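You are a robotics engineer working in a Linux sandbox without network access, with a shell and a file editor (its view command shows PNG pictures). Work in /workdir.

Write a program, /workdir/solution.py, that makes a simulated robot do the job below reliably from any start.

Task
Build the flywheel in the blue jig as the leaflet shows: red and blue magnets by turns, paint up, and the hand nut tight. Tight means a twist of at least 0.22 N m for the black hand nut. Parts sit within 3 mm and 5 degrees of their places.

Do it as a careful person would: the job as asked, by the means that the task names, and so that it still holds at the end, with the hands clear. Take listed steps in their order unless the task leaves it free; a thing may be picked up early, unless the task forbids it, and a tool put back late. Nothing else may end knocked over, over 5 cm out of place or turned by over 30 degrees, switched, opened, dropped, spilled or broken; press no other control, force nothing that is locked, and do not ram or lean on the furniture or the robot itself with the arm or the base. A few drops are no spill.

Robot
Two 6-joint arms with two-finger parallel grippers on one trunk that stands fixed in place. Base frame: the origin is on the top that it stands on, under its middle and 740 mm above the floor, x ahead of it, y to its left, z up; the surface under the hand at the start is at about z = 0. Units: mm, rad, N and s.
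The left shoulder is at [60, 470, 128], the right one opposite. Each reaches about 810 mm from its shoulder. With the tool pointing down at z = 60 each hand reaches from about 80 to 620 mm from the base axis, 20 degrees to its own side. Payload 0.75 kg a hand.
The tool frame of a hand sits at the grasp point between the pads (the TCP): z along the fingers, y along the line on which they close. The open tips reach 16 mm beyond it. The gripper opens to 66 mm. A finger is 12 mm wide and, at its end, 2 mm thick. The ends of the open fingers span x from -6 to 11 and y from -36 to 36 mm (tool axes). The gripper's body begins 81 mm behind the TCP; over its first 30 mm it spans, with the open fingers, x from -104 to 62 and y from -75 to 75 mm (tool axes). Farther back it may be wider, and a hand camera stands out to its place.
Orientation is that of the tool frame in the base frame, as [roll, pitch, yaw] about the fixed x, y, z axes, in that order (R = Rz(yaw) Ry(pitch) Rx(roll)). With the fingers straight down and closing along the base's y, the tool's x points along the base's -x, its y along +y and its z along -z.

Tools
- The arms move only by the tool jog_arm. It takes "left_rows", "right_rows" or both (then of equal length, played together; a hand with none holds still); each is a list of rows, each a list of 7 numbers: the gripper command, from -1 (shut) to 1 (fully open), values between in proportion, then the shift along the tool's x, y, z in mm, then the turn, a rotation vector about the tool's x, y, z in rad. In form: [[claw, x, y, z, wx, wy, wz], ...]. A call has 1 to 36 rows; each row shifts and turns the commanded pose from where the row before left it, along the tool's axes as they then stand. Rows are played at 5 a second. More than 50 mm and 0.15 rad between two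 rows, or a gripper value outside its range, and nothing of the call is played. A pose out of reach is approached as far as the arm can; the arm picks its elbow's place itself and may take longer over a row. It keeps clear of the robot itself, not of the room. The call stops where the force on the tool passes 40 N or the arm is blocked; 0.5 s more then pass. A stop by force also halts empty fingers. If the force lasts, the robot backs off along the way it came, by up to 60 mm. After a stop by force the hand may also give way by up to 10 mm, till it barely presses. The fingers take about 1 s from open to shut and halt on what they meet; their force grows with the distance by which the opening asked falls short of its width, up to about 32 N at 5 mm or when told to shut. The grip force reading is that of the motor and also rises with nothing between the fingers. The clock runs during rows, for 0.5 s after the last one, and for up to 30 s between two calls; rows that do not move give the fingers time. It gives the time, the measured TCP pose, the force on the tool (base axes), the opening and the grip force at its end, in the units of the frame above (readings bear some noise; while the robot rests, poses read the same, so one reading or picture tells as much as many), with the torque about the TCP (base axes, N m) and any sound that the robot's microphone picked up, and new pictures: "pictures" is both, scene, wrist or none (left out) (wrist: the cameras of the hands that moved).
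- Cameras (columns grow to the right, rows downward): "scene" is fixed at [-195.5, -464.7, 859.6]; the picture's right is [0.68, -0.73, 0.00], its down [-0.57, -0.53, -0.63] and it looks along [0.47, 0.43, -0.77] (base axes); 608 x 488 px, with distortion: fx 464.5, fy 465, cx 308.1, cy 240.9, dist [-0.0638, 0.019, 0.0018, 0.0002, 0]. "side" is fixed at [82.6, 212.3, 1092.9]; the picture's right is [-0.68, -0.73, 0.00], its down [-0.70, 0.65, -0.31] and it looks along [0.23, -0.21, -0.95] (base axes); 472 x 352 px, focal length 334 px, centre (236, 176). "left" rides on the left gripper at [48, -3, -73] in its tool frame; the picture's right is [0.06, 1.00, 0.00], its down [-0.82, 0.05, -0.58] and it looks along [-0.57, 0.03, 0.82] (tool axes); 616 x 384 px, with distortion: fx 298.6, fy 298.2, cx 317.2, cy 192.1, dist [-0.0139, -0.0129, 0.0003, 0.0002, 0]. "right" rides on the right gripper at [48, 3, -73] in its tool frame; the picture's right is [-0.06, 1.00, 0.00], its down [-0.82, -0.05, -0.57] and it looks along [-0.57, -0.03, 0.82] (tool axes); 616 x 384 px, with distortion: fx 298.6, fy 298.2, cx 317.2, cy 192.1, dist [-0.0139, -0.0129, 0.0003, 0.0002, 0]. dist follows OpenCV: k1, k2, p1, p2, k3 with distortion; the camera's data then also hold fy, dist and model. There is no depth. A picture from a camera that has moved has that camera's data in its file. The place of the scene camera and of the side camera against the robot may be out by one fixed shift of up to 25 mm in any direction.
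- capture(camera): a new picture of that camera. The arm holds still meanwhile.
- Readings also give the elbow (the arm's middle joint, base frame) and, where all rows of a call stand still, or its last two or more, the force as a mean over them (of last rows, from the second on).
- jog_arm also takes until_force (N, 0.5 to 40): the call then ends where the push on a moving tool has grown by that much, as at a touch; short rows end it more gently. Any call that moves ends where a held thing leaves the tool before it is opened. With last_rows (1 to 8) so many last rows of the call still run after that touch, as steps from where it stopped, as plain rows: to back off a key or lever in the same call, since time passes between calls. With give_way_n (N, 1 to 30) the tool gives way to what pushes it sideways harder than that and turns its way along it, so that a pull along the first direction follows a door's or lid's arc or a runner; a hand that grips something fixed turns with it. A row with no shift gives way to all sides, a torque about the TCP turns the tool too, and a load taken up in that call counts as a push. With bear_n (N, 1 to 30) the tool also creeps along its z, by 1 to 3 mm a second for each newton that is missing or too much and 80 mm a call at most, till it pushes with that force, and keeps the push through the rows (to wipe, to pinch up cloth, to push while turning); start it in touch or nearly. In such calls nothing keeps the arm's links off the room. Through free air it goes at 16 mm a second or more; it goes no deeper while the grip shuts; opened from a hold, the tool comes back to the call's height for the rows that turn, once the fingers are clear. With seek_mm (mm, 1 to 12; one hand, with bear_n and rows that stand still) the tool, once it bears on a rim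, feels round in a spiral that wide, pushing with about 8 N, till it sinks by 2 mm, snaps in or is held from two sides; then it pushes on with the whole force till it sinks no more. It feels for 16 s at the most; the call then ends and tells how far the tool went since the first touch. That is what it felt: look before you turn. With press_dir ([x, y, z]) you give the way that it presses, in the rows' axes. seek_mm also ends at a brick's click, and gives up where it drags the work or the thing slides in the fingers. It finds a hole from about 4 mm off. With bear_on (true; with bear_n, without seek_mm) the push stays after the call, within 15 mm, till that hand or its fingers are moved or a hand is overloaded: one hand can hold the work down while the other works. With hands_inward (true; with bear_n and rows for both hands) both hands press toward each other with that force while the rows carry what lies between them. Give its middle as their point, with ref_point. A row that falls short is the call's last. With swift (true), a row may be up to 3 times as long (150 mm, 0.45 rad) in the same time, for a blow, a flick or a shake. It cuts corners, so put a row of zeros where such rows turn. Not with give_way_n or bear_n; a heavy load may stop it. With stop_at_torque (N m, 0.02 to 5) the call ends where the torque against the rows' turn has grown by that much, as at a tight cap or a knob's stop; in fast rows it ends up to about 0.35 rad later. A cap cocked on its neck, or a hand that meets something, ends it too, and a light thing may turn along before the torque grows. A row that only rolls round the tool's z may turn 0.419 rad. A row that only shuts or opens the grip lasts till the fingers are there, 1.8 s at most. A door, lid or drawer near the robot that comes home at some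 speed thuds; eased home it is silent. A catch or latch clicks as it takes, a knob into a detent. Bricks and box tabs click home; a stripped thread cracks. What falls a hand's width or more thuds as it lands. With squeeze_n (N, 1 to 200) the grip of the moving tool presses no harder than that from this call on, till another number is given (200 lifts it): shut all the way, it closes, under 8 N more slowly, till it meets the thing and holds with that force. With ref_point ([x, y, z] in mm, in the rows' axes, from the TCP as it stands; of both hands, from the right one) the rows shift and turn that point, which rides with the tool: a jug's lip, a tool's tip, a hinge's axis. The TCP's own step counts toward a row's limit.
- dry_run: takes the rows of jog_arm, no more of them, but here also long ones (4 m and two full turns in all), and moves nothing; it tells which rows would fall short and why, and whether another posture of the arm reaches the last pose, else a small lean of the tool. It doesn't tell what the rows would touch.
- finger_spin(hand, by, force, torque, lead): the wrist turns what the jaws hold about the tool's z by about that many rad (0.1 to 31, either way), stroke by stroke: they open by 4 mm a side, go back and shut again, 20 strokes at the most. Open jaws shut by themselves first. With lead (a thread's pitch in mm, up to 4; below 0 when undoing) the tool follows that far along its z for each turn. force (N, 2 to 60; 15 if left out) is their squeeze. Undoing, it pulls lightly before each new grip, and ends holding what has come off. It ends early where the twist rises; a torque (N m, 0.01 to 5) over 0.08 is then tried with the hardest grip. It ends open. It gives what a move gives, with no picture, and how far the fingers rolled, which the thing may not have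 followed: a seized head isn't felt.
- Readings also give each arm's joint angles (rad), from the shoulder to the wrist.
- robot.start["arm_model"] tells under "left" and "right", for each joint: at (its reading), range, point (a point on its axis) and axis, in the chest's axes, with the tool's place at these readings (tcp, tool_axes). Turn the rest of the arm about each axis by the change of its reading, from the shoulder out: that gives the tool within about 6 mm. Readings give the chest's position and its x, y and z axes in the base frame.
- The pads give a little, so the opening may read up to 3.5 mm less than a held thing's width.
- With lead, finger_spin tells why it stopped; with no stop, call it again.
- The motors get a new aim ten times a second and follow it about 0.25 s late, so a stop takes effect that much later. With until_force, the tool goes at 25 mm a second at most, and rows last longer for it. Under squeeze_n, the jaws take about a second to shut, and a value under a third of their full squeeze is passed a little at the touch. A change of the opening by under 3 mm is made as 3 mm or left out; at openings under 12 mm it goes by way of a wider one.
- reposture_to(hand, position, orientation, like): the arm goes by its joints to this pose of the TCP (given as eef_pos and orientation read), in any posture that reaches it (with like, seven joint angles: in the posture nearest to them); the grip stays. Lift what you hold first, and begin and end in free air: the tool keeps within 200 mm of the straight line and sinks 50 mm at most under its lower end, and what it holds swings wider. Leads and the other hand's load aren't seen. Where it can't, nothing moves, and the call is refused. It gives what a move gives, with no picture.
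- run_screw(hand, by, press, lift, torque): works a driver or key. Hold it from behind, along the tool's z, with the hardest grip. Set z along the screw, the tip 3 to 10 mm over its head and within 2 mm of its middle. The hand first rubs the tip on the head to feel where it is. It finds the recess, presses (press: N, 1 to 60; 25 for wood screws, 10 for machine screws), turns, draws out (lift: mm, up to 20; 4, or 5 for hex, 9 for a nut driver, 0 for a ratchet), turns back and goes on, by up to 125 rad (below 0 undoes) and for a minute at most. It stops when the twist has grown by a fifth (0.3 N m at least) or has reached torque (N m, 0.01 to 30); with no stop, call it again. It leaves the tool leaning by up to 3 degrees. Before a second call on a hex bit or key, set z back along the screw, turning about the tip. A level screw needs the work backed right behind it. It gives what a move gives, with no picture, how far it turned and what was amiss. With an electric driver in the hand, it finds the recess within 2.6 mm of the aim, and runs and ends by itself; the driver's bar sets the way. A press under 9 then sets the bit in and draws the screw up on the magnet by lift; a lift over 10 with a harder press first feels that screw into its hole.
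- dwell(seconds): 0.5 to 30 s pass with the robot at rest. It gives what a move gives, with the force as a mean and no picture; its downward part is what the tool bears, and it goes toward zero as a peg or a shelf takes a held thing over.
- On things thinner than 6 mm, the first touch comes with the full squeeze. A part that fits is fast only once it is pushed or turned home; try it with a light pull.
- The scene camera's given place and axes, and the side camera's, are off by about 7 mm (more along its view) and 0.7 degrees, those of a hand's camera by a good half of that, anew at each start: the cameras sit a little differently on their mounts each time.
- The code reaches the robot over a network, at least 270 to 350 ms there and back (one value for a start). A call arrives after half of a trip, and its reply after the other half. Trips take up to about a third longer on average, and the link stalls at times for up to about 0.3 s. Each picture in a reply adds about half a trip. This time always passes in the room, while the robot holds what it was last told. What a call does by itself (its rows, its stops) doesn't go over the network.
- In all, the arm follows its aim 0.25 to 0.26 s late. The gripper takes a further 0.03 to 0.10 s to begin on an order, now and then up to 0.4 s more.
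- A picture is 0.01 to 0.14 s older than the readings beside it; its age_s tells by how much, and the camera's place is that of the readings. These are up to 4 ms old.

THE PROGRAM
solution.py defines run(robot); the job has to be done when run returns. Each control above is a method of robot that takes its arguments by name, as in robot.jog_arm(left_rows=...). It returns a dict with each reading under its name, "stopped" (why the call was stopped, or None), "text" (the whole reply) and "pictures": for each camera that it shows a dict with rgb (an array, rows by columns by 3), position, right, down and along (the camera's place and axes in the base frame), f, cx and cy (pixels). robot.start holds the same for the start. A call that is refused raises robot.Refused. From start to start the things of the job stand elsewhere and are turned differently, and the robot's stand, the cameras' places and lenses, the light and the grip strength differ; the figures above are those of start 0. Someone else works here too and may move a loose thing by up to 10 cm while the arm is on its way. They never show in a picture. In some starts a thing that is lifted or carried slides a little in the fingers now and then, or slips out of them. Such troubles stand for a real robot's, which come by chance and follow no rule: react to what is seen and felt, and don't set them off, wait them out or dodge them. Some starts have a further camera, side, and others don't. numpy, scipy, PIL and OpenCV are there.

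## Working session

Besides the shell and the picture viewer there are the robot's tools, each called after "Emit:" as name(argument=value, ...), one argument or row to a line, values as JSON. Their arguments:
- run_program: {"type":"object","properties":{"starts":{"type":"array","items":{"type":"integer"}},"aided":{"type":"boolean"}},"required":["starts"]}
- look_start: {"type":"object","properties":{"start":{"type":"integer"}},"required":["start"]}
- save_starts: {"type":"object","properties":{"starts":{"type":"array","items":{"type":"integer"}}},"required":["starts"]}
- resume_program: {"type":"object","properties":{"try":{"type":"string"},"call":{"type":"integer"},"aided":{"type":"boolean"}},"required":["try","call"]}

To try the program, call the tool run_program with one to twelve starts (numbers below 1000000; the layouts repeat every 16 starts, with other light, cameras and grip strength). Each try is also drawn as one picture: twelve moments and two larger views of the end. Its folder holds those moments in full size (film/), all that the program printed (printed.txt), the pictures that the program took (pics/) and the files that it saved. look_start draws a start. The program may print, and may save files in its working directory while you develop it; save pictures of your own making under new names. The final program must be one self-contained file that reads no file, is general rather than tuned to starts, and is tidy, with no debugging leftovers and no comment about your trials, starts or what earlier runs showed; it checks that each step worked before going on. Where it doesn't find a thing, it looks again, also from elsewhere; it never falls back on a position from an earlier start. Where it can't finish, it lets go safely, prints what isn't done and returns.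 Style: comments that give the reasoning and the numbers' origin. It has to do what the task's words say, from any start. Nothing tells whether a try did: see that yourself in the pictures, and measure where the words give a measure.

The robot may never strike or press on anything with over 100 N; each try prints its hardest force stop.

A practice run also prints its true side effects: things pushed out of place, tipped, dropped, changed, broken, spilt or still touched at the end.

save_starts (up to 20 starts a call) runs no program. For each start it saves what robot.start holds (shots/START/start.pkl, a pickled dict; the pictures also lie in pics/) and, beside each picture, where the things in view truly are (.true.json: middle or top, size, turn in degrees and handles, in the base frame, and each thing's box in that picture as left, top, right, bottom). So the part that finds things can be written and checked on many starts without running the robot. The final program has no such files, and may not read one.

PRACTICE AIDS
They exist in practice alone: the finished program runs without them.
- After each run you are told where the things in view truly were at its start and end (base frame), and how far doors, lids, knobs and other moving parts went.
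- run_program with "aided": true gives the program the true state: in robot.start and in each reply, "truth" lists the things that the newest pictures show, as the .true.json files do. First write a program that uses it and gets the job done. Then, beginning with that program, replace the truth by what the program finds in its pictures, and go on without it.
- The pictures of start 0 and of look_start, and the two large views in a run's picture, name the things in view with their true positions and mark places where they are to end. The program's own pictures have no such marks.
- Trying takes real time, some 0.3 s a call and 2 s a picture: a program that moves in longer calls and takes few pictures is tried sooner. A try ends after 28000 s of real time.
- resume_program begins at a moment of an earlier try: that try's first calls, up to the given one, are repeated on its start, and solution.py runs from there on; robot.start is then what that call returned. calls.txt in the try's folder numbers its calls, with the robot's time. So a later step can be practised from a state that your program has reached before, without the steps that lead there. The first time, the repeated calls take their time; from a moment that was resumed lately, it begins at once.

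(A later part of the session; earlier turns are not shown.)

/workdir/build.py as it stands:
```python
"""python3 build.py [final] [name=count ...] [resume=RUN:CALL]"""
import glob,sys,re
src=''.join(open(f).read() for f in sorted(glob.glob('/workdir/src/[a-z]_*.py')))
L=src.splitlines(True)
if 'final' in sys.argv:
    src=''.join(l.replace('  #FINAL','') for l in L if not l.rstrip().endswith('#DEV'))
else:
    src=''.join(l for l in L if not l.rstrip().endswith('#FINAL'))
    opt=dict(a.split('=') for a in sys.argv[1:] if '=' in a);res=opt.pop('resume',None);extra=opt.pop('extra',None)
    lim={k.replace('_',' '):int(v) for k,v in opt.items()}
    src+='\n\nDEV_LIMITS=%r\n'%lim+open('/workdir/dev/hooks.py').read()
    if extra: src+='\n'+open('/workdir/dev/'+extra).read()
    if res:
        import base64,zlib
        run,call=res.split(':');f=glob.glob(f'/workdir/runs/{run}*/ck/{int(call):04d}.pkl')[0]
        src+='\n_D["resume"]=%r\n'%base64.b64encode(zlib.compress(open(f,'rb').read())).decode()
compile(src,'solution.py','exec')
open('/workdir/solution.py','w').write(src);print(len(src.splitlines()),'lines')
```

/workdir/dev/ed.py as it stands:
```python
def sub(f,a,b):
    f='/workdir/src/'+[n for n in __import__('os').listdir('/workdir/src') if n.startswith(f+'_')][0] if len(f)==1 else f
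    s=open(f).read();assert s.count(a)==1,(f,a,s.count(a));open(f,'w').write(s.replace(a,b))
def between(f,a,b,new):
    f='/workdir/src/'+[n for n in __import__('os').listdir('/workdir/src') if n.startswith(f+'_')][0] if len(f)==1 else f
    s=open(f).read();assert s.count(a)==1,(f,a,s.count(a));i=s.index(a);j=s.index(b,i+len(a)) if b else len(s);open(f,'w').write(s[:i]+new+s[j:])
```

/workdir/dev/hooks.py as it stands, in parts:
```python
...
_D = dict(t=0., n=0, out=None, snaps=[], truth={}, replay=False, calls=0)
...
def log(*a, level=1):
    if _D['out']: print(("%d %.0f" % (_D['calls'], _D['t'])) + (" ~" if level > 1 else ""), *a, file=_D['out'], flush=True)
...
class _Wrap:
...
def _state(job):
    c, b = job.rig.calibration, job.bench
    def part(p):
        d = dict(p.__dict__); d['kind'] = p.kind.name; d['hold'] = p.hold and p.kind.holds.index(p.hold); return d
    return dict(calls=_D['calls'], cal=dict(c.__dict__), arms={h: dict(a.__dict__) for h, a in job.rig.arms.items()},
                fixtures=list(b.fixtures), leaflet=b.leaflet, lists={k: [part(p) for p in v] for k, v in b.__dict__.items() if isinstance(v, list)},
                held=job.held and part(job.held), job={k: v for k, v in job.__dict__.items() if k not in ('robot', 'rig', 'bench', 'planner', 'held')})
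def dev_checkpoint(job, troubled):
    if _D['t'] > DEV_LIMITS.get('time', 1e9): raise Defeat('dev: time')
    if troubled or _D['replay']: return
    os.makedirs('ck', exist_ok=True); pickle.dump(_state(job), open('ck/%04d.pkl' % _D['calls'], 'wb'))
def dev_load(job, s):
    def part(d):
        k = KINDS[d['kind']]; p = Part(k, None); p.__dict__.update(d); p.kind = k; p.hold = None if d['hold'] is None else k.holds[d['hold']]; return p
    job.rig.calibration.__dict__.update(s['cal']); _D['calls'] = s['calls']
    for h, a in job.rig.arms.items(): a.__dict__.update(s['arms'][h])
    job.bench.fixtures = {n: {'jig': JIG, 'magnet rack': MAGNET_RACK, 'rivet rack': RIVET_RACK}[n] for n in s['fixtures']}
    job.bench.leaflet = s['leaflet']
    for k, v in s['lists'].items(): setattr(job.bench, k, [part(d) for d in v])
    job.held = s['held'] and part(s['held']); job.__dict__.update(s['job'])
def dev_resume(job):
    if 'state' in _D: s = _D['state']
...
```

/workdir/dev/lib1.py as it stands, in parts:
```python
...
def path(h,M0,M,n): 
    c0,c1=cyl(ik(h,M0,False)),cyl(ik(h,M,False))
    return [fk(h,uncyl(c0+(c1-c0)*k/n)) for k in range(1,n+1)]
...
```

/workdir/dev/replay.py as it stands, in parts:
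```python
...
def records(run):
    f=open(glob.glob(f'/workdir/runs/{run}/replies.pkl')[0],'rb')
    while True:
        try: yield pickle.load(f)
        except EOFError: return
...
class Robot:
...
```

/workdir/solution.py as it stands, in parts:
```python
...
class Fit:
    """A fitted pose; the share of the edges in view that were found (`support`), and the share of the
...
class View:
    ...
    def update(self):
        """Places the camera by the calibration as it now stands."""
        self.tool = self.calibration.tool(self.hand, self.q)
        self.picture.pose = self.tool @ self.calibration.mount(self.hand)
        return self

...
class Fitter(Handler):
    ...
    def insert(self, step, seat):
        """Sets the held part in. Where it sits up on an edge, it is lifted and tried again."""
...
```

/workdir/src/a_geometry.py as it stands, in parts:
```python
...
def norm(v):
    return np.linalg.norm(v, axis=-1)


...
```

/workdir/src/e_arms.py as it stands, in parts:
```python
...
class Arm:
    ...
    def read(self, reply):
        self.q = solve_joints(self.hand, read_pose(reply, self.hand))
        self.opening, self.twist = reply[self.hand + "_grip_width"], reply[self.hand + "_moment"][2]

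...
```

```bash
cd /workdir/dev; export OMP_NUM_THREADS=1; python3 - <<E
from ed import *
H='/workdir/dev/hooks.py'
sub(H,"held=job.held and part(job.held), job={k: v for k, v in job.__dict__.items() if k not in ('robot', 'rig', 'bench', 'planner', 'held')})","held=job.held and part(job.held), gripped=job.gripped and dict(job.gripped.__dict__),\n                job={k: v for k, v in job.__dict__.items() if k not in ('robot', 'rig', 'bench', 'planner', 'held', 'gripped')})")
sub(H,"job.__dict__.update(s['job'])","job.__dict__.update(s['job'])\n    if s.get('gripped'): job.gripped = Fit(None); job.gripped.__dict__.update(s['gripped'])")
sub(H,"    os.makedirs('ck', exist_ok=True); pickle.dump(_state(job), open('ck/%04d.pkl' % _D['calls'], 'wb'))","    os.makedirs('ck', exist_ok=True)\n    try: pickle.dump(_state(job), open('ck/%04d.pkl' % _D['calls'], 'wb'))\n    except Exception as e: log('no checkpoint', e)")
E
cd ..; python3 build.py time=1500 troubles=25; mkdir -p /tmp/rp; cd /tmp/rp; cat > t.py <<E
import sys,runpy;sys.path.insert(0,'/workdir/dev')
from replay import Robot,Done
try: runpy.run_path('/workdir/solution.py')['run'](Robot('017_start96',38))
except Done: pass
E
python3 t.py; tail -5 out.txt | cut -c1-200; ls ck; for s in 102 103 104 109 110 111; do echo == $s; grep -v " ~ " /workdir/runs/017_start$s/out.txt | grep "survey\|PART\|trouble\|SEARCH\|marks\|feel" | cut -c1-170 | head -7; done
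```

```text
2660 lines
DIVERGED at 38 jog_arm ['left_rows'] jog_arm ['left_rows', 'pictures']
36 177    grip 3.7 of 3.3
37 179 ~     move 6 miss [0.1 -0.7 -0.6|-0.0 0.1 0.3] dq [ 0.6  3.3 -2.1 -1.8 -0.7 -3.1] way [ 0. -1. -1. -1.  1.  1.] w 3.7
37 179 ~     searched 0.75 47 vs 0.75 47 [0.7 0.0 2.8|-2.7 0.3 0.2]
37 179    feel 0.75 0.67 [0.8 0.1 2.7|-2.8 0.3 0.1] *
37 179    deliver ('cost 0.5', '(0.0 0.0 30.0 t0.0 h180.0)')
0032.pkl
0037.pkl
== 102
17 75 trouble: there is no clear way
30 132 survey 25 views; jig (325.2 -190.4 0.0 t0.0 h0.1) [('m', '(9.4 -189.3 0.0 t0.0 h0.0)'), ('r', '(24.9 -334.2 0.0 t0.0 h0.0)')] leaflet (210.5 -31.7 1.1 t1.0 h4.8)
30 132 PART cup 0.53 (211.9 9.5 -0.5 t0.0 h75.0) ('right', 0.4)
33 178    marks [0.45 0.39 0.29 0.29]
38 191    feel 0.75 0.77 [0.2 0.1 1.2|-2.2 0.5 -0.0] *
41 195    feel 0.74 0.77 [0.0 -0.0 0.1|-0.2 0.1 0.0] *
42 199    feel 0.77 0.78 [0.0 -0.0 0.1|-0.1 -0.1 0.1] 
== 103
32 143 survey 27 views; jig (273.7 59.5 0.0 t0.0 h-0.4) [('m', '(10.5 -190.0 0.0 t0.0 h0.1)'), ('r', '(25.9 -334.9 0.0 t0.0 h0.0)')] leaflet (227.5 17.4 2.6 t0.5 h1.8)
32 143 PART cup 0.61 (159.2 235.4 -0.5 t0.0 h20.0) ('left', 0.4)
34 184    marks [0.4  0.3  0.24 0.24]
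39 195    feel 0.61 0.77 [-0.1 0.0 1.9|2.1 0.3 0.3] *
42 199    feel 0.53 0.77 [0.1 -0.0 0.0|0.2 0.0 -0.0] *
43 203    feel 0.66 0.77 [-0.0 -0.1 0.1|0.0 0.2 0.0] 
== 104
31 136 survey 27 views; jig (319.9 11.5 0.0 t0.0 h-0.1) [('m', '(10.1 -190.0 0.0 t0.0 h0.1)'), ('r', '(25.6 -335.1 0.0 t0.0 h0.0)')] leaflet (218.6 8.1 2.3 t1.1 h-0.8)
31 136 PART cup 0.54 (211.1 195.6 -0.5 t0.0 h115.0) ('left', 0.8)
37 180    feel 0.70 0.65 [-0.0 0.1 1.9|-1.1 -1.2 -0.2] *
40 184    feel 0.71 0.64 [0.0 -0.0 0.3|-0.0 0.2 0.1] *
41 188    feel 0.72 0.64 [0.0 0.0 0.1|-0.1 0.0 0.0] 
== 109
31 140 survey 27 views; jig (321.2 -41.0 0.0 t0.0 h-0.1) [('m', '(9.8 -189.7 0.0 t0.0 h0.1)'), ('r', '(25.0 -335.0 0.0 t0.0 h0.0)')] leaflet (235.7 3.7 2.2 t0.2 h-0.9)
31 140 PART cup 0.62 (408.9 138.0 -0.5 t0.0 h5.0) ('left', 3.8)
36 184    feel 0.69 0.75 [0.1 0.2 1.0|-1.1 -1.3 -0.3] *
39 188    feel 0.65 0.75 [-0.1 0.0 0.2|0.1 0.1 0.1] *
40 194    feel 0.75 0.75 [-0.1 0.0 0.0|-0.1 0.0 -0.2] 
== 110
29 129 survey 25 views; jig (322.8 -43.1 0.0 t0.0 h-0.2) [('m', '(9.8 -189.8 0.0 t0.0 h-0.0)'), ('r', '(24.5 -334.6 0.0 t0.0 h0.0)')] leaflet (208.5 -32.1 3.6 t0.5 h-5.7)
29 129 PART cup 0.54 (168.7 -102.5 -0.5 t0.0 h80.0) ('right', 0.4)
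32 174    marks [0.42 0.35 0.23 0.23]
36 185    feel 0.76 0.71 [0.3 -0.2 2.4|2.5 0.1 0.1] *
39 190    feel 0.66 0.71 [0.0 0.0 0.1|0.2 -0.1 0.0] *
40 194    feel 0.78 0.71 [0.0 0.0 0.0|0.0 -0.0 -0.0] 
== 111
31 137 survey 27 views; jig (268.4 60.7 0.0 t0.0 h0.2) [('m', '(10.4 -190.0 0.0 t0.0 h0.0)'), ('r', '(25.6 -335.1 0.0 t0.0 h-0.1)')] leaflet (223.9 -2.5 4.0 t0.3 h-7.4)
31 137 PART cup 0.52 (64.3 144.5 -0.5 t0.0 h125.0) ('left', 0.4)
33 178    marks [0.35 0.26 0.24 0.23]
38 192    feel 0.73 0.72 [-0.2 0.0 1.9|-1.9 0.9 -0.7] *
41 196    feel 0.70 0.72 [0.0 -0.0 0.2|-0.2 -0.1 -0.1] *
42 203    feel 0.75 0.72 [0.1 0.1 -0.1|-0.2 0.1 0.1] 
```

```bash
cd /workdir/dev; export OMP_NUM_THREADS=1; cat > sv.py <<'E'
"""sv.py RUNGLOB: survey finds against the truth"""
import sys,glob,re,pickle,numpy as np
from replay import records
N={'flywheel cup':'cup','flywheel hub':'hub','steel rivet':'rivet','magnet cage':'cage','red magnet':'red magnet','blue magnet':'blue magnet','magnet liner':'liner','clamp bar':'bar','hand nut':'nut','black hand nut':'nut'}
for d in sorted(glob.glob('/workdir/runs/'+sys.argv[1])):
    T={}
    for i,(n,k,r) in enumerate(records(d.split('/')[-1])):
        if i>28: break
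        for t in r.get('truth') or []: T[(t['name'],tuple(t['centre']))]=t
    P=[(m[1],float(m[2]),np.array([float(m[3]),float(m[4])])) for m in re.finditer(r'  part ([a-z ]+) ([\d.]+) \((\S+) (\S+)',open(d+'/out.txt').read())]
    out=[]
    for t in T.values():
        if t['name'] in N and not any(k==N[t['name']] and np.linalg.norm(p-t['centre'][:2])<22 for k,l,p in P): out.append('MISSED %s %s t%s'%(N[t['name']],t['centre'],t['tilt']))
    for k,l,p in P:
        if not any(N.get(t['name'])==k and np.linalg.norm(p-t['centre'][:2])<22 for t in T.values()): out.append('?%s %.2f %s'%(k,l,p.round()))
    print(d[-8:],len(P),'; '.join(out))
E
python3 sv.py '017*'
```

```text
start100 20 ?bar 0.77 [460.  25.]; ?nut 0.55 [ 551. -280.]; ?liner 0.67 [555. 326.]
start101 20 MISSED rivet [384.0, -163.0, 4.0] t80; ?bar 0.66 [ 444. -134.]; ?nut 0.43 [ 449. -415.]; ?liner 0.78 [430. 388.]; ?rivet 0.45 [ 222. -200.]
start102 20 
start103 20 ?bar 0.69 [440. -14.]; ?blue magnet 0.33 [ 382. -166.]; ?nut 0.53 [ 519. -196.]; ?liner 0.69 [351. 289.]
start104 20 ?bar 0.65 [ 463. -121.]; ?blue magnet 0.63 [ 444. -255.]; ?nut 0.40 [ 535. -384.]; ?liner 0.81 [437. 385.]
start109 20 ?bar 0.67 [482. -23.]; ?blue magnet 0.65 [ 508. -216.]; ?nut 0.60 [ 518. -366.]; ?liner 0.73 [558. 286.]
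start110 20 MISSED rivet [387.0, -298.0, 4.0] t80; ?bar 0.60 [ 338. -502.]; ?blue magnet 0.73 [ 459. -332.]; ?nut 0.53 [ 661. -378.]; ?liner 0.75 [492. 224.]; ?rivet 0.51 [ 407. -186.]
start111 20 MISSED rivet [417.0, -341.0, 11.0] t0; ?bar 0.66 [ 602. -251.]; ?blue magnet 0.58 [ 366. -172.]; ?nut 0.57 [ 498. -253.]; ?liner 0.71 [329. 289.]; ?rivet 0.53 [ 186. -178.]
_start96 20 ?bar 0.74 [483. -88.]; ?blue magnet 0.70 [ 480. -211.]; ?nut 0.58 [ 482. -319.]; ?liner 0.75 [548. 366.]
_start97 20 MISSED rivet [385.0, -165.0, 11.0] t0; MISSED blue magnet [169.0, -359.0, 4.0] t90; ?bar 0.68 [ 411. -299.]; ?nut 0.51 [ 457. -527.]; ?liner 0.77 [467. 122.]; ?rivet 0.62 [566.  14.]
_start98 20 ?nut 0.47 [ 498. -443.]
_start99 20 MISSED rivet [571.0, -220.0, 11.0] t0; ?bar 0.64 [ 501. -328.]; ?blue magnet 0.71 [ 359. -105.]; ?nut 0.54 [ 403. -239.]; ?liner 0.69 [358. 245.]; ?rivet 0.49 [445. 136.]
```

Emit:
run_program(
  starts=[96,97,98,99,100,101,102,103,104,109,110,111],
  aided=true,
)

```text
start 96: the program ran to its end; ended at 1608 s after 420 calls; force stops 1, the hardest at 40 N; side effects: none; picture: runs/018_start96/film.png
truly, at the start (base frame, mm): flywheel cup middle [128.0, 111.0, 17.0], turned -151.0 degrees; flywheel hub middle [367.0, 200.0, 12.0], turned -51.0 degrees; steel rivet middle [104.0, -267.0, 11.0], turned 154.0 degrees; steel rivet middle [246.0, -328.0, 11.0], turned 41.0 degrees; steel rivet middle [503.0, -369.0, 11.0], turned -135.0 degrees; steel rivet middle [498.0, -237.0, 11.0], turned 97.0 degrees; steel rivet middle [386.0, -385.0, 11.0], turned -64.0 degrees; steel rivet middle [217.0, -385.0, 11.0], turned 83.0 degrees; magnet cage middle [338.0, 350.0, 13.0], turned -63.0 degrees; red magnet middle [122.0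, -22.0, 12.0], turned 180.0 degrees; blue magnet middle [181.0, -236.0, 12.0], turned -100.0 degrees; red magnet middle [309.0, -152.0, 17.0], turned 0.0 degrees; blue magnet middle [302.0, -251.0, 12.0], turned -17.0 degrees; red magnet middle [224.0, -99.0, 12.0], turned 100.0 degrees; blue magnet middle [351.0, -208.0, 17.0], turned 0.0 degrees; red magnet middle [393.0, -152.0, 17.0], turned 0.0 degrees
truly, at the end (base frame, mm): flywheel cup middle [320.0, 10.0, 47.0], turned -90.0 degrees; flywheel hub middle [320.0, 10.0, 46.0], turned -90.0 degrees; magnet cage middle [82.0, -151.0, 13.0], turned 59.0 degrees; red magnet middle [122.0, -22.0, 12.0], turned 180.0 degrees; blue magnet middle [181.0, -236.0, 12.0], turned -100.0 degrees; red magnet middle [309.0, -152.0, 17.0], turned 0.0 degrees; blue magnet middle [302.0, -251.0, 12.0], turned -17.0 degrees; red magnet middle [224.0, -99.0, 12.0], turned 100.0 degrees; blue magnet middle [351.0, -208.0, 17.0], turned 0.0 degrees; red magnet middle [393.0, -152.0, 17.0], turned 0.0 degrees; blue magnet middle [476.0, -204.0, 12.0], turned -76.0 degrees; magnet liner middle [542.0, 367.0, 8.0], turned 155.0 degrees; clamp bar middle [478.0, -85.0, 6.0], turned -149.0 degrees; black hand nut middle [480.0, -316.0, 11.0], turned -102.0 degrees; terminal plate middle [355.0, 740.0, 17.0], turned -75.0 degrees; red hand nut middle [450.0, 765.0, 11.0], turned -90.0 degrees
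Not done, because dev: time. Not in place: 1 x cage, 4 x red magnet, 4 x blue magnet, 1 x liner, 1 x bar, 1 x nut.
t 1607.4 cpu 389 MB 250

start 97: the program ran to its end; ended at 1583 s after 487 calls; force stops 1, the hardest at 62 N; side effects: none; picture: runs/018_start97/film.png
truly, at the start (base frame, mm): flywheel cup middle [177.0, 27.0, 17.0], turned -49.0 degrees; flywheel hub middle [336.0, 14.0, 12.0], turned -165.0 degrees; steel rivet middle [396.0, -467.0, 11.0], turned 133.0 degrees; steel rivet middle [352.0, -245.0, 11.0], turned 82.0 degrees; steel rivet middle [385.0, -165.0, 11.0], turned 77.0 degrees; steel rivet middle [440.0, -77.0, 11.0], turned -107.0 degrees; steel rivet middle [438.0, -431.0, 11.0], turned -40.0 degrees; magnet cage middle [289.0, 203.0, 13.0], turned 74.0 degrees; red magnet middle [68.0, -140.0, 12.0], turned -67.0 degrees; blue magnet middle [169.0, -359.0, 4.0], turned -39.0 degrees; red magnet middle [139.0, -153.0, 12.0], turned -137.0 degrees; blue magnet middle [259.0, -358.0, 17.0], turned 0.0 degrees; red magnet middle [301.0, -302.0, 17.0], turned 0.0 degrees; blue magnet middle [301.0, -358.0, 17.0], turned 0.0 degrees; red magnet middle [370.0, -307.0, 17.0], turned -178.0 degrees; blue magnet middle [343.0, -358.0, 17.0], turned 0.0 degrees
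truly, at the end (base frame, mm): flywheel cup middle [270.0, -140.0, 47.0], turned -90.0 degrees; flywheel hub middle [270.0, -140.0, 46.0], turned -89.0 degrees; steel rivet middle [269.0, -181.0, 38.0], turned -134.0 degrees; steel rivet middle [293.0, -127.0, 33.0], turned 23.0 degrees; magnet cage middle [136.0, 31.0, 13.0], turned 59.0 degrees; red magnet middle [68.0, -140.0, 12.0], turned -67.0 degrees; blue magnet middle [169.0, -359.0, 4.0], turned -39.0 degrees; red magnet middle [139.0, -153.0, 12.0], turned -137.0 degrees; blue magnet middle [259.0, -358.0, 17.0], turned 0.0 degrees; red magnet middle [301.0, -302.0, 17.0], turned 0.0 degrees; blue magnet middle [301.0, -358.0, 17.0], turned 0.0 degrees; red magnet middle [370.0, -307.0, 17.0], turned -178.0 degrees; blue magnet middle [343.0, -358.0, 17.0], turned 0.0 degrees; magnet liner middle [466.0, 124.0, 8.0], turned -117.0 degrees; clamp bar middle [409.0, -297.0, 6.0], turned -90.0 degrees; black hand nut middle [456.0, -525.0, 11.0], turned 137.0 degrees
Not done, because dev: time. Not in place: 1 x cage, 4 x red magnet, 4 x blue magnet, 1 x liner, 1 x bar, 1 x nut.
t 1582.7 cpu 226 MB 261

start 98: the program ran to its end; ended at 1333 s after 395 calls; force stops 0; side effects: none; picture: runs/018_start98/film.png
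truly, at the start (base frame, mm): flywheel cup middle [218.0, -15.0, 17.0], turned 82.0 degrees; flywheel hub middle [473.0, -144.0, 12.0], turned 160.0 degrees; steel rivet middle [520.0, -563.0, 11.0], turned 140.0 degrees; steel rivet middle [233.0, -338.0, 7.0], turned -152.0 degrees; steel rivet middle [403.0, -587.0, 11.0], turned 157.0 degrees; steel rivet middle [177.0, -362.0, 11.0], turned 71.0 degrees; steel rivet middle [205.0, -242.0, 11.0], turned 20.0 degrees; magnet cage middle [250.0, 187.0, 13.0], turned 39.0 degrees; red magnet middle [169.0, -301.0, 12.0], turned -18.0 degrees; blue magnet middle [200.0, -474.0, 12.0], turned -135.0 degrees; red magnet middle [309.0, -352.0, 17.0], turned 0.0 degrees; blue magnet middle [233.0, -378.0, 16.0], turned -88.0 degrees; red magnet middle [357.0, -310.0, 12.0], turned -31.0 degrees; blue magnet middle [351.0, -408.0, 17.0], turned 0.0 degrees; red magnet middle [393.0, -352.0, 17.0], turned 0.0 degrees; blue magnet middle [416.0, -462.0, 12.0], turned -70.0 degrees
truly, at the end (base frame, mm): flywheel cup middle [320.0, -190.0, 47.0], turned 90.0 degrees; flywheel hub middle [320.0, -190.0, 46.0], turned -90.0 degrees; steel rivet middle [343.0, -203.0, 33.0], turned -165.0 degrees; magnet cage middle [320.0, -189.0, 47.0], turned -1.0 degrees; red magnet middle [321.0, -143.0, 48.0], turned 88.0 degrees; blue magnet middle [200.0, -474.0, 12.0], turned -135.0 degrees; red magnet middle [368.0, -190.0, 48.0], turned -2.0 degrees; blue magnet middle [353.0, -156.0, 48.0], turned 45.0 degrees; red magnet middle [273.0, -189.0, 48.0], turned 179.0 degrees; blue magnet middle [288.0, -155.0, 48.0], turned 133.0 degrees; red magnet middle [319.0, -237.0, 48.0], turned -92.0 degrees; blue magnet middle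 [353.0, -223.0, 48.0], turned -45.0 degrees; magnet liner middle [432.0, 1.0, 8.0], turned -146.0 degrees; clamp bar middle [584.0, -602.0, 6.0], turned 124.0 degrees; black hand nut middle [505.0, -442.0, 11.0], turned 157.0 degrees; terminal plate middle [355.0, 540.0, 17.0], turned -75.0 degrees
Not done, because dev: too many troubles. Not in place: 1 x blue magnet, 1 x liner, 1 x bar, 1 x nut.
t 1333.0 cpu 97 MB 262

start 99: the program ran to its end; ended at 1511 s after 337 calls; force stops 1, the hardest at 47 N; side effects: none; picture: runs/018_start99/film.png
truly, at the start (base frame, mm): flywheel cup middle [230.0, 255.0, 17.0], turned -1.0 degrees; flywheel hub middle [374.0, 116.0, 12.0], turned -39.0 degrees; steel rivet middle [189.0, -101.0, 11.0], turned 153.0 degrees; steel rivet middle [85.0, -278.0, 11.0], turned 173.0 degrees; steel rivet middle [571.0, -220.0, 11.0], turned -42.0 degrees; steel rivet middle [320.0, -384.0, 11.0], turned 49.0 degrees; steel rivet middle [71.0, -228.0, 11.0], turned -101.0 degrees; steel rivet middle [121.0, -355.0, 11.0], turned -66.0 degrees; magnet cage middle [440.0, 392.0, 13.0], turned -21.0 degrees; red magnet middle [142.0, -85.0, 12.0], turned 125.0 degrees; blue magnet middle [123.0, -183.0, 4.0], turned 119.0 degrees; red magnet middle [209.0, -152.0, 17.0], turned 0.0 degrees; blue magnet middle [209.0, -208.0, 17.0], turned 0.0 degrees; red magnet middle [251.0, -152.0, 17.0], turned 0.0 degrees; blue magnet middle [251.0, -208.0, 17.0], turned 0.0 degrees; red magnet middle [310.0, -115.0, 12.0], turned 128.0 degrees
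truly, at the end (base frame, mm): flywheel cup middle [220.0, 10.0, 47.0], turned -90.0 degrees; flywheel hub middle [220.0, 10.0, 46.0], turned -91.0 degrees; steel rivet middle [197.0, -4.0, 33.0], turned 132.0 degrees; steel rivet middle [53.0, -102.0, 4.0], turned -68.0 degrees; steel rivet middle [571.0, -220.0, 11.0], turned -42.0 degrees; steel rivet middle [244.0, 23.0, 33.0], turned 44.0 degrees; steel rivet middle [220.0, -17.0, 33.0], turned -114.0 degrees; steel rivet middle [197.0, 23.0, 33.0], turned 18.0 degrees; magnet cage middle [440.0, 392.0, 13.0], turned -21.0 degrees; red magnet middle [142.0, -85.0, 12.0], turned 125.0 degrees; blue magnet middle [123.0, -183.0, 4.0], turned 119.0 degrees; red magnet middle [209.0, -152.0, 17.0], turned 0.0 degrees; blue magnet middle [209.0, -208.0, 17.0], turned 0.0 degrees; red magnet middle [251.0, -152.0, 17.0], turned 0.0 degrees; blue magnet middle [251.0, -208.0, 17.0], turned 0.0 degrees; red magnet middle [310.0, -115.0, 12.0], turned 128.0 degrees
Not done, because dev: time. Not in place: 1 x rivet, 1 x cage, 4 x red magnet, 4 x blue magnet, 1 x liner, 1 x bar, 1 x nut.
t 1511.0 cpu 293 MB 259

start 100: the program ran to its end; ended at 1399 s after 462 calls; force stops 0; side effects: none; picture: runs/018_start100/film.png
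truly, at the start (base frame, mm): flywheel cup middle [191.0, 214.0, 17.0], turned 150.0 degrees; flywheel hub middle [359.0, 158.0, 12.0], turned -4.0 degrees; steel rivet middle [285.0, -389.0, 11.0], turned -160.0 degrees; steel rivet middle [268.0, -144.0, 16.0], turned -160.0 degrees; steel rivet middle [474.0, -293.0, 11.0], turned 154.0 degrees; steel rivet middle [574.0, -378.0, 11.0], turned -27.0 degrees; steel rivet middle [542.0, -342.0, 11.0], turned -112.0 degrees; magnet cage middle [232.0, 428.0, 13.0], turned -38.0 degrees; red magnet middle [166.0, -139.0, 12.0], turned 169.0 degrees; blue magnet middle [240.0, -267.0, 12.0], turned 29.0 degrees; red magnet middle [203.0, -68.0, 12.0], turned 168.0 degrees; blue magnet middle [309.0, -208.0, 17.0], turned 0.0 degrees; red magnet middle [351.0, -152.0, 17.0], turned 0.0 degrees; blue magnet middle [351.0, -208.0, 17.0], turned 0.0 degrees; red magnet middle [415.0, -147.0, 17.0], turned -148.0 degrees; blue magnet middle [462.0, -236.0, 12.0], turned -107.0 degrees
truly, at the end (base frame, mm): flywheel cup middle [320.0, 10.0, 47.0], turned 90.0 degrees; flywheel hub middle [320.0, 10.0, 46.0], turned -88.0 degrees; steel rivet middle [295.0, -4.0, 44.0], turned 30.0 degrees; steel rivet middle [343.0, 24.0, 33.0], turned 141.0 degrees; steel rivet middle [320.0, 36.0, 33.0], turned 7.0 degrees; steel rivet middle [344.0, -3.0, 33.0], turned -24.0 degrees; steel rivet middle [293.0, 16.0, 43.0], turned 12.0 degrees; magnet cage middle [320.0, 9.0, 47.0], turned -45.0 degrees; red magnet middle [367.0, 10.0, 48.0], turned 1.0 degrees; blue magnet middle [287.0, -24.0, 48.0], turned -132.0 degrees; red magnet middle [272.0, 9.0, 48.0], turned -179.0 degrees; blue magnet middle [354.0, -23.0, 48.0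], turned -43.0 degrees; red magnet middle [321.0, -38.0, 48.0], turned -89.0 degrees; blue magnet middle [286.0, 43.0, 48.0], turned 134.0 degrees; red magnet middle [321.0, 56.0, 48.0], turned 91.0 degrees; blue magnet middle [354.0, 42.0, 48.0], turned 43.0 degrees
The flywheel is built and the nut is tight.
t 1398.4 cpu 103 MB 255

start 101: the program ran to its end; ended at 742 s after 216 calls; force stops 28, the hardest at 50 N; side effects: fw jig is still touched; picture: runs/018_start101/film.png
truly, at the start (base frame, mm): flywheel cup middle [234.0, 205.0, 17.0], turned -48.0 degrees; flywheel hub middle [408.0, 57.0, 12.0], turned -25.0 degrees; steel rivet middle [426.0, -349.0, 11.0], turned -137.0 degrees; steel rivet middle [304.0, -394.0, 11.0], turned 81.0 degrees; steel rivet middle [416.0, -302.0, 11.0], turned -177.0 degrees; steel rivet middle [384.0, -163.0, 4.0], turned -83.0 degrees; steel rivet middle [495.0, -327.0, 11.0], turned 149.0 degrees; magnet cage middle [274.0, 417.0, 13.0], turned -24.0 degrees; red magnet middle [137.0, -54.0, 12.0], turned -152.0 degrees; blue magnet middle [134.0, -257.0, 12.0], turned 121.0 degrees; red magnet middle [251.0, -91.0, 12.0], turned -44.0 degrees; blue magnet middle [259.0, -208.0, 17.0], turned 0.0 degrees; red magnet middle [334.0, -99.0, 12.0], turned -170.0 degrees; blue magnet middle [229.0, -256.0, 12.0], turned 161.0 degrees; red magnet middle [343.0, -152.0, 17.0], turned 0.0 degrees; blue magnet middle [404.0, -221.0, 12.0], turned -169.0 degrees
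truly, at the end (base frame, mm): flywheel cup middle [270.0, 10.0, 47.0], turned -90.0 degrees; flywheel hub middle [270.0, 10.0, 46.0], turned -91.0 degrees; steel rivet middle [270.0, -17.0, 33.0], turned -78.0 degrees; steel rivet middle [247.0, 24.0, 33.0], turned -105.0 degrees; steel rivet middle [247.0, -3.0, 33.0], turned 101.0 degrees; steel rivet middle [270.0, 37.0, 33.0], turned -131.0 degrees; steel rivet middle [384.0, -163.0, 4.0], turned -83.0 degrees; steel rivet middle [294.0, 24.0, 33.0], turned 176.0 degrees; magnet cage middle [274.0, 417.0, 13.0], turned -24.0 degrees; red magnet middle [137.0, -54.0, 12.0], turned -152.0 degrees; blue magnet middle [134.0, -257.0, 12.0], turned 121.0 degrees; red magnet middle [251.0, -91.0, 12.0], turned -44.0 degrees; blue magnet middle [259.0, -208.0, 17.0], turned 0.0 degrees; red magnet middle [334.0, -99.0, 12.0], turned -170.0 degrees; blue magnet middle [229.0, -256.0, 12.0], turned 161.0 degrees; red magnet middle [343.0, -152.0, 17.0], turned 0.0 degrees
Not done, because dev: too many troubles. Not in place: 1 x rivet, 1 x cage, 4 x red magnet, 4 x blue magnet, 1 x liner, 1 x bar, 1 x nut.
t 741.7 cpu 113 MB 253

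start 102: the program ran to its end; ended at 1532 s after 352 calls; force stops 0; side effects: none; picture: runs/018_start102/film.png
truly, at the start (base frame, mm): flywheel cup middle [208.0, 8.0, 17.0], turned -18.0 degrees; flywheel hub middle [170.0, -160.0, 12.0], turned 98.0 degrees; steel rivet middle [459.0, -214.0, 11.0], turned -68.0 degrees; steel rivet middle [458.0, -477.0, 11.0], turned 143.0 degrees; steel rivet middle [578.0, -453.0, 11.0], turned -170.0 degrees; steel rivet middle [105.0, -336.0, 11.0], turned -8.0 degrees; magnet cage middle [256.0, 179.0, 13.0], turned 29.0 degrees; red magnet middle [267.0, -352.0, 17.0], turned 0.0 degrees; blue magnet middle [263.0, -448.0, 12.0], turned -60.0 degrees; red magnet middle [289.0, -302.0, 12.0], turned 99.0 degrees; blue magnet middle [319.0, -464.0, 12.0], turned -83.0 degrees; red magnet middle [371.0, -287.0, 12.0], turned -127.0 degrees; blue magnet middle [351.0, -408.0, 17.0], turned 0.0 degrees; red magnet middle [439.0, -383.0, 5.0], turned -153.0 degrees; blue magnet middle [403.0, -464.0, 12.0], turned 141.0 degrees; magnet liner middle [386.0, 26.0, 8.0], turned -132.0 degrees
truly, at the end (base frame, mm): flywheel cup middle [320.0, -190.0, 47.0], turned -91.0 degrees; flywheel hub middle [320.0, -190.0, 46.0], turned -87.0 degrees; steel rivet middle [325.0, -227.0, 41.0], turned -53.0 degrees; magnet cage middle [320.0, -190.0, 47.0], turned 3.0 degrees; red magnet middle [368.0, -186.0, 48.0], turned 5.0 degrees; blue magnet middle [263.0, -448.0, 12.0], turned -60.0 degrees; red magnet middle [273.0, -192.0, 48.0], turned -177.0 degrees; blue magnet middle [319.0, -464.0, 12.0], turned -83.0 degrees; red magnet middle [324.0, -238.0, 48.0], turned -85.0 degrees; blue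 magnet middle [351.0, -408.0, 17.0], turned 0.0 degrees; red magnet middle [439.0, -383.0, 5.0], turned -153.0 degrees; blue magnet middle [403.0, -464.0, 12.0], turned 141.0 degrees; magnet liner middle [386.0, 26.0, 8.0], turned -132.0 degrees; clamp bar middle [282.0, -671.0, 6.0], turned 51.0 degrees; black hand nut middle [529.0, -518.0, 11.0], turned 95.0 degrees; terminal plate middle [355.0, 540.0, 17.0], turned -75.0 degrees
Not done, because dev: time. Not in place: 1 x red magnet, 4 x blue magnet, 1 x liner, 1 x bar, 1 x nut.
t 1531.9 cpu 359 MB 264

start 103: the program ran to its end; ended at 469 s after 148 calls; force stops 29, the hardest at 54 N; side effects: fw jig is still touched; picture: runs/018_start103/film.png
truly, at the start (base frame, mm): flywheel cup middle [156.0, 230.0, 17.0], turned 47.0 degrees; flywheel hub middle [116.0, 64.0, 12.0], turned 13.0 degrees; steel rivet middle [43.0, -126.0, 11.0], turned -43.0 degrees; steel rivet middle [414.0, -232.0, 11.0], turned 41.0 degrees; steel rivet middle [475.0, -294.0, 11.0], turned 97.0 degrees; steel rivet middle [296.0, -212.0, 11.0], turned 23.0 degrees; steel rivet middle [125.0, -126.0, 11.0], turned -16.0 degrees; steel rivet middle [406.0, -85.0, 11.0], turned 122.0 degrees; magnet cage middle [415.0, 154.0, 13.0], turned 4.0 degrees; red magnet middle [130.0, -69.0, 12.0], turned 106.0 degrees; blue magnet middle [206.0, -205.0, 4.0], turned -83.0 degrees; red magnet middle [270.0, -51.0, 12.0], turned 73.0 degrees; blue magnet middle [259.0, -158.0, 17.0], turned 0.0 degrees; red magnet middle [322.0, -38.0, 12.0], turned 13.0 degrees; blue magnet middle [301.0, -158.0, 17.0], turned 0.0 degrees; red magnet middle [367.0, -102.0, 17.0], turned -30.0 degrees
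truly, at the end (base frame, mm): flywheel cup middle [270.0, 60.0, 47.0], turned 90.0 degrees; flywheel hub middle [270.0, 60.0, 46.0], turned -94.0 degrees; steel rivet middle [273.0, 90.0, 44.0], turned 80.0 degrees; steel rivet middle [296.0, -212.0, 11.0], turned 23.0 degrees; steel rivet middle [125.0, -126.0, 11.0], turned -16.0 degrees; steel rivet middle [406.0, -85.0, 11.0], turned 122.0 degrees; magnet cage middle [415.0, 154.0, 13.0], turned 4.0 degrees; red magnet middle [130.0, -69.0, 12.0], turned 106.0 degrees; blue magnet middle [206.0, -205.0, 4.0], turned -83.0 degrees; red magnet middle [270.0, -51.0, 12.0], turned 73.0 degrees; blue magnet middle [259.0, -158.0, 17.0], turned 0.0 degrees; red magnet middle [322.0, -38.0, 12.0], turned 13.0 degrees; blue magnet middle [301.0, -158.0, 17.0], turned 0.0 degrees; red magnet middle [367.0, -102.0, 17.0], turned -30.0 degrees; blue magnet middle [377.0, -158.0, 6.0], turned 8.0 degrees; magnet liner middle [347.0, 290.0, 8.0], turned 60.0 degrees
Not done, because dev: too many troubles. Not in place: 6 x rivet, 1 x cage, 4 x red magnet, 4 x blue magnet, 1 x liner, 1 x bar, 1 x nut.
t 468.4 cpu 78 MB 247

start 104: the program ran to its end; ended at 1318 s after 420 calls; force stops 0; side effects: none; picture: runs/018_start104/film.png
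truly, at the start (base frame, mm): flywheel cup middle [212.0, 193.0, 17.0], turned -153.0 degrees; flywheel hub middle [470.0, 55.0, 12.0], turned 139.0 degrees; steel rivet middle [527.0, -276.0, 11.0], turned -163.0 degrees; steel rivet middle [146.0, -282.0, 11.0], turned -100.0 degrees; steel rivet middle [146.0, -318.0, 11.0], turned -114.0 degrees; steel rivet middle [352.0, -451.0, 11.0], turned 164.0 degrees; steel rivet middle [241.0, -304.0, 11.0], turned 19.0 degrees; steel rivet middle [386.0, -394.0, 11.0], turned -45.0 degrees; magnet cage middle [266.0, 343.0, 13.0], turned -178.0 degrees; red magnet middle [199.0, -67.0, 12.0], turned -179.0 degrees; blue magnet middle [232.0, -236.0, 12.0], turned 31.0 degrees; red magnet middle [235.0, -103.0, 12.0], turned -126.0 degrees; blue magnet middle [309.0, -208.0, 17.0], turned 0.0 degrees; red magnet middle [362.0, -103.0, 12.0], turned 34.0 degrees; blue magnet middle [351.0, -208.0, 17.0], turned 0.0 degrees; red magnet middle [393.0, -152.0, 17.0], turned 0.0 degrees
truly, at the end (base frame, mm): flywheel cup middle [320.0, 10.0, 47.0], turned -90.0 degrees; flywheel hub middle [320.0, 10.0, 46.0], turned -88.0 degrees; steel rivet middle [343.0, 24.0, 33.0], turned 128.0 degrees; steel rivet middle [320.0, 37.0, 33.0], turned 122.0 degrees; steel rivet middle [321.0, -17.0, 33.0], turned -83.0 degrees; steel rivet middle [296.0, 23.0, 33.0], turned -142.0 degrees; steel rivet middle [297.0, -4.0, 33.0], turned -19.0 degrees; steel rivet middle [344.0, -3.0, 33.0], turned -154.0 degrees; magnet cage middle [320.0, 10.0, 47.0], turned -180.0 degrees; red magnet middle [320.0, 57.0, 48.0], turned 88.0 degrees; blue magnet middle [287.0, -23.0, 48.0], turned -137.0 degrees; red magnet middle [273.0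, 9.0, 48.0], turned -180.0 degrees; blue magnet middle [287.0, 44.0, 48.0], turned 136.0 degrees; red magnet middle [367.0, 11.0, 48.0], turned 1.0 degrees; blue magnet middle [354.0, -22.0, 48.0], turned -45.0 degrees; red magnet middle [320.0, -36.0, 48.0], turned -90.0 degrees
The flywheel is built and the nut is tight.
t 1317.4 cpu 96 MB 238

start 109: the program ran to its end; ended at 1522 s after 486 calls; force stops 1, the hardest at 50 N; side effects: none; picture: runs/018_start109/film.png
truly, at the start (base frame, mm): flywheel cup middle [406.0, 137.0, 17.0], turned -84.0 degrees; flywheel hub middle [197.0, 31.0, 12.0], turned -80.0 degrees; steel rivet middle [481.0, -172.0, 11.0], turned -82.0 degrees; steel rivet middle [416.0, -444.0, 11.0], turned 30.0 degrees; steel rivet middle [464.0, -466.0, 11.0], turned -13.0 degrees; steel rivet middle [448.0, -357.0, 11.0], turned 14.0 degrees; steel rivet middle [118.0, -281.0, 11.0], turned -43.0 degrees; steel rivet middle [184.0, -252.0, 11.0], turned 179.0 degrees; magnet cage middle [262.0, 229.0, 13.0], turned 69.0 degrees; red magnet middle [353.0, -136.0, 12.0], turned 71.0 degrees; blue magnet middle [220.0, -267.0, 5.0], turned -21.0 degrees; red magnet middle [309.0, -202.0, 17.0], turned 0.0 degrees; blue magnet middle [309.0, -258.0, 17.0], turned 0.0 degrees; red magnet middle [351.0, -202.0, 17.0], turned 0.0 degrees; blue magnet middle [351.0, -258.0, 17.0], turned 0.0 degrees; red magnet middle [429.0, -150.0, 12.0], turned 71.0 degrees
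truly, at the end (base frame, mm): flywheel cup middle [320.0, -40.0, 47.0], turned -90.0 degrees; flywheel hub middle [320.0, -39.0, 46.0], turned -88.0 degrees; steel rivet middle [297.0, -27.0, 33.0], turned -158.0 degrees; steel rivet middle [297.0, -54.0, 33.0], turned 7.0 degrees; steel rivet middle [320.0, -13.0, 33.0], turned 110.0 degrees; steel rivet middle [343.0, -26.0, 33.0], turned -87.0 degrees; steel rivet middle [344.0, -53.0, 33.0], turned 127.0 degrees; magnet cage middle [320.0, -40.0, 47.0], turned 0.0 degrees; red magnet middle [321.0, 7.0, 48.0], turned 90.0 degrees; blue magnet middle [171.0, -34.0, 4.0], turned -100.0 degrees; red magnet middle [320.0, -87.0, 48.0], turned -90.0 degrees; blue magnet middle [288.0, -74.0, 48.0], turned -134.0 degrees; red magnet middle [368.0, -39.0, 48.0], turned 0.0 degrees; blue magnet middle [353.0, -73.0, 48.0], turned -44.0 degrees; red magnet middle [273.0, -40.0, 48.0], turned 180.0 degrees; blue magnet middle [287.0, -6.0, 48.0], turned 136.0 degrees
Not done, because dev: time. Not in place: 1 x blue magnet, 1 x liner, 1 x bar, 1 x nut.
t 1521.7 cpu 137 MB 257

start 110: the program ran to its end; ended at 1524 s after 405 calls; force stops 0; side effects: none; picture: runs/018_start110/film.png
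truly, at the start (base frame, mm): flywheel cup middle [166.0, -101.0, 17.0], turned 172.0 degrees; flywheel hub middle [323.0, 131.0, 12.0], turned 166.0 degrees; steel rivet middle [387.0, -298.0, 4.0], turned -9.0 degrees; steel rivet middle [141.0, -218.0, 11.0], turned -59.0 degrees; steel rivet middle [251.0, -239.0, 16.0], turned 34.0 degrees; steel rivet middle [231.0, -416.0, 11.0], turned 55.0 degrees; steel rivet middle [391.0, -150.0, 11.0], turned 40.0 degrees; steel rivet middle [466.0, -24.0, 11.0], turned 74.0 degrees; magnet cage middle [161.0, 127.0, 13.0], turned -94.0 degrees; red magnet middle [267.0, -202.0, 17.0], turned 0.0 degrees; blue magnet middle [186.0, -367.0, 12.0], turned 153.0 degrees; red magnet middle [309.0, -202.0, 17.0], turned 0.0 degrees; blue magnet middle [309.0, -258.0, 17.0], turned 0.0 degrees; red magnet middle [351.0, -202.0, 17.0], turned 0.0 degrees; blue magnet middle [340.0, -312.0, 12.0], turned -125.0 degrees; red magnet middle [463.0, -245.0, 12.0], turned -114.0 degrees
truly, at the end (base frame, mm): flywheel cup middle [320.0, -40.0, 47.0], turned 90.0 degrees; flywheel hub middle [320.0, -40.0, 46.0], turned -92.0 degrees; steel rivet middle [335.0, -66.0, 43.0], turned -174.0 degrees; steel rivet middle [320.0, -67.0, 33.0], turned 7.0 degrees; steel rivet middle [297.0, -53.0, 33.0], turned -34.0 degrees; steel rivet middle [297.0, -26.0, 33.0], turned 4.0 degrees; steel rivet middle [321.0, -13.0, 33.0], turned 81.0 degrees; steel rivet middle [344.0, -27.0, 33.0], turned 6.0 degrees; magnet cage middle [320.0, -39.0, 47.0], turned -44.0 degrees; red magnet middle [320.0, 8.0, 48.0], turned 90.0 degrees; blue magnet middle [287.0, -73.0, 48.0], turned -135.0 degrees; red magnet middle [321.0, -86.0, 48.0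], turned -89.0 degrees; blue magnet middle [353.0, -6.0, 48.0], turned 45.0 degrees; red magnet middle [367.0, -38.0, 48.0], turned 1.0 degrees; blue magnet middle [354.0, -71.0, 48.0], turned -44.0 degrees; red magnet middle [273.0, -39.0, 48.0], turned -180.0 degrees
Not done, because dev: time. Not in place: 1 x blue magnet, 1 x liner, 1 x bar, 1 x nut.
t 1523.7 cpu 273 MB 255

start 111: the program ran to its end; ended at 1516 s after 478 calls; force stops 1, the hardest at 40 N; side effects: none; picture: runs/018_start111/film.png
truly, at the start (base frame, mm): flywheel cup middle [67.0, 144.0, 17.0], turned -24.0 degrees; flywheel hub middle [398.0, 30.0, 12.0], turned 24.0 degrees; steel rivet middle [203.0, -223.0, 11.0], turned 157.0 degrees; steel rivet middle [396.0, -244.0, 11.0], turned 127.0 degrees; steel rivet middle [417.0, -341.0, 11.0], turned 37.0 degrees; steel rivet middle [266.0, -29.0, 11.0], turned -156.0 degrees; steel rivet middle [205.0, -358.0, 11.0], turned 140.0 degrees; steel rivet middle [446.0, -294.0, 11.0], turned 26.0 degrees; magnet cage middle [282.0, 467.0, 13.0], turned 99.0 degrees; red magnet middle [211.0, -43.0, 12.0], turned 136.0 degrees; blue magnet middle [190.0, -156.0, 17.0], turned 163.0 degrees; red magnet middle [259.0, -102.0, 17.0], turned 0.0 degrees; blue magnet middle [259.0, -158.0, 17.0], turned 0.0 degrees; red magnet middle [301.0, -102.0, 17.0], turned 0.0 degrees; blue magnet middle [301.0, -158.0, 17.0], turned 0.0 degrees; red magnet middle [387.0, -43.0, 12.0], turned -110.0 degrees
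truly, at the end (base frame, mm): flywheel cup middle [270.0, 60.0, 47.0], turned 90.0 degrees; flywheel hub middle [270.0, 60.0, 46.0], turned -91.0 degrees; steel rivet middle [270.0, 87.0, 33.0], turned 100.0 degrees; steel rivet middle [270.0, 33.0, 33.0], turned 89.0 degrees; steel rivet middle [294.0, 73.0, 33.0], turned 25.0 degrees; steel rivet middle [247.0, 73.0, 33.0], turned -136.0 degrees; steel rivet middle [293.0, 46.0, 33.0], turned 52.0 degrees; steel rivet middle [247.0, 46.0, 33.0], turned 124.0 degrees; magnet cage middle [270.0, 59.0, 47.0], turned 45.0 degrees; red magnet middle [270.0, 106.0, 48.0], turned 90.0 degrees; blue magnet middle [303.0, 93.0, 48.0], turned 45.0 degrees; red magnet middle [223.0, 59.0, 48.0], turned 179.0 degrees; blue magnet middle [303.0, 26.0, 48.0], turned -44.0 degrees; red magnet middle [271.0, 12.0, 48.0], turned -89.0 degrees; blue magnet middle [238.0, 25.0, 48.0], turned -134.0 degrees; red magnet middle [318.0, 60.0, 48.0], turned 1.0 degrees
Not done, because dev: time. Not in place: 1 x liner, 1 x bar, 1 x nut.
t 1515.7 cpu 135 MB 245
```

```bash
cd /workdir/dev
cat > lg.sh <<'E'
#!/bin/bash
# lg.sh RUN [from_call] [to_call] [regex to drop]
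awk -v a=${2:-0} -v b=${3:-99999} '$1>=a && $1<=b' /workdir/runs/$1*/out.txt | grep -v " ~    \(  *move\| *searched\| *marks\| *twist\)" | grep -v "measure\|  part \| jig 0\|TROUBLE" | grep -v "${4:-XXXX}" | cut -c1-${W:-150}
E
for s in 96 97 98 99 100 101 102 103 104 109 110 111; do echo == $s; grep -h "trouble:\|TAKE\|SEARCH\|CRASH" ../runs/018_start$s/out.txt | cut -d' ' -f3- | sed 's/\[.*//' | sort | uniq -c | sort -rn | cut -c1-150; done
```

```text
== 96
     10 trouble: the rivet can't be reached
      7 SEARCH rivet 
      3 trouble: the cage won't go in
      1 trouble: the arm stopped: stopped in row 1 (right hand): the force on the tool passed its limit at 40 N (the readings are from after the stop)
== 97
      4 trouble: the rivet can't be reached
      4 TAKE OUT cage
      3 SEARCH rivet 
      2 trouble: the cage won't go in
      1 trouble: the rivet has gone
      1 trouble: the arm stopped: stopped in row 5 (right hand): the held thing left the tool; the commanded pose is now the measured one
      1 trouble: the arm stopped: stopped in row 5 (right hand): the force on the tool passed its limit at 62 N (the readings are from after the stop)
== 98
     25 trouble: the fingers met something
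      1 trouble: the rivet can't be reached
== 99
     14 trouble: the rivet can't be reached
     12 SEARCH rivet 
      3 trouble: the fingers didn't close on the rivet
      1 trouble: the arm stopped: stopped in row 23 (right hand): the force on the tool passed its limit at 47 N (the readings are from after the stop
== 100
      1 trouble: the fingers met something
      1 SEARCH rivet 
== 101
      7 trouble: the arm stopped: stopped in row 5 (left hand): the force on the tool passed its limit at 40 N (the readings are from after the stop);
      4 trouble: the arm stopped: stopped in row 5 (left hand): the force on the tool passed its limit at 49 N (the readings are from after the stop);
      3 trouble: the arm stopped: stopped in row 5 (left hand): the force on the tool passed its limit at 46 N (the readings are from after the stop);
      2 trouble: the arm stopped: stopped in row 6 (left hand): the force on the tool passed its limit at 46 N (the readings are from after the stop);
      2 trouble: the arm stopped: stopped in row 5 (left hand): the force on the tool passed its limit at 48 N (the readings are from after the stop);
      2 trouble: the arm stopped: stopped in row 5 (left hand): the force on the tool passed its limit at 47 N (the readings are from after the stop);
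      2 trouble: the arm stopped: stopped in row 5 (left hand): the force on the tool passed its limit at 43 N (the readings are from after the stop);
      2 SEARCH rivet 
      1 trouble: the rivet can't be reached
      1 trouble: the arm stopped: stopped in row 6 (left hand): the force on the tool passed its limit at 50 N (the readings are from after the stop);
      1 trouble: the arm stopped: stopped in row 6 (left hand): the force on the tool passed its limit at 47 N (the readings are from after the stop);
      1 trouble: the arm stopped: stopped in row 6 (left hand): the force on the tool passed its limit at 40 N (the readings are from after the stop);
      1 trouble: the arm stopped: stopped in row 5 (left hand): the force on the tool passed its limit at 44 N (the readings are from after the stop);
      1 trouble: the arm stopped: stopped in row 5 (left hand): the force on the tool passed its limit at 41 N (the readings are from after the stop);
      1 trouble: the arm stopped: stopped in row 4 (left hand): the force on the tool passed its limit at 40 N (the readings are from after the stop);
== 102
      7 trouble: the fingers didn't close on the red magnet
      5 trouble: the red magnet can't be reached
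      5 SEARCH red magnet 
      1 trouble: a move was refused: row 1 steps farther than a row can; nothing moved
== 103
      5 trouble: the arm stopped: stopped in row 5 (left hand): the force on the tool passed its limit at 53 N (the readings are from after the stop);
      4 trouble: the arm stopped: stopped in row 5 (left hand): the force on the tool passed its limit at 54 N (the readings are from after the stop);
      4 trouble: the arm stopped: stopped in row 5 (left hand): the force on the tool passed its limit at 50 N (the readings are from after the stop);
      4 trouble: the arm stopped: stopped in row 5 (left hand): the force on the tool passed its limit at 49 N (the readings are from after the stop);
      3 trouble: the arm stopped: stopped in row 5 (left hand): the force on the tool passed its limit at 52 N (the readings are from after the stop);
      3 trouble: the arm stopped: stopped in row 5 (left hand): the force on the tool passed its limit at 51 N (the readings are from after the stop);
      2 trouble: the arm stopped: stopped in row 5 (left hand): the force on the tool passed its limit at 48 N (the readings are from after the stop);
      2 trouble: the arm stopped: stopped in row 5 (left hand): the force on the tool passed its limit at 46 N (the readings are from after the stop);
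      1 trouble: the arm stopped: stopped in row 5 (left hand): the force on the tool passed its limit at 47 N (the readings are from after the stop);
      1 trouble: the arm stopped: stopped in row 5 (left hand): the force on the tool passed its limit at 44 N (the readings are from after the stop);
      1 TAKE OUT rivet
      1 SEARCH rivet 
== 104
      1 trouble: the rivet won't go in
      1 trouble: the cup has gone
      1 SEARCH cup 
== 109
      1 trouble: the blue magnet won't go in
      1 trouble: the blue magnet can't be reached
      1 trouble: the arm stopped: stopped in row 6 (right hand): the held thing left the tool; the commanded pose is now the measured one
      1 trouble: the arm stopped: stopped in row 6 (right hand): the force on the tool passed its limit at 50 N (the readings are from after the stop)
      1 SEARCH hub 
== 110
     14 trouble: the rivet can't be reached
      8 SEARCH rivet 
== 111
      2 trouble: the red magnet won't go in
      1 trouble: the arm stopped: stopped in row 6 (right hand): the held thing left the tool; the commanded pose is now the measured one
      1 trouble: the arm stopped: stopped in row 1 (right hand): the force on the tool passed its limit at 40 N (the readings are from after the stop)
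      1 SEARCH blue magnet 
```

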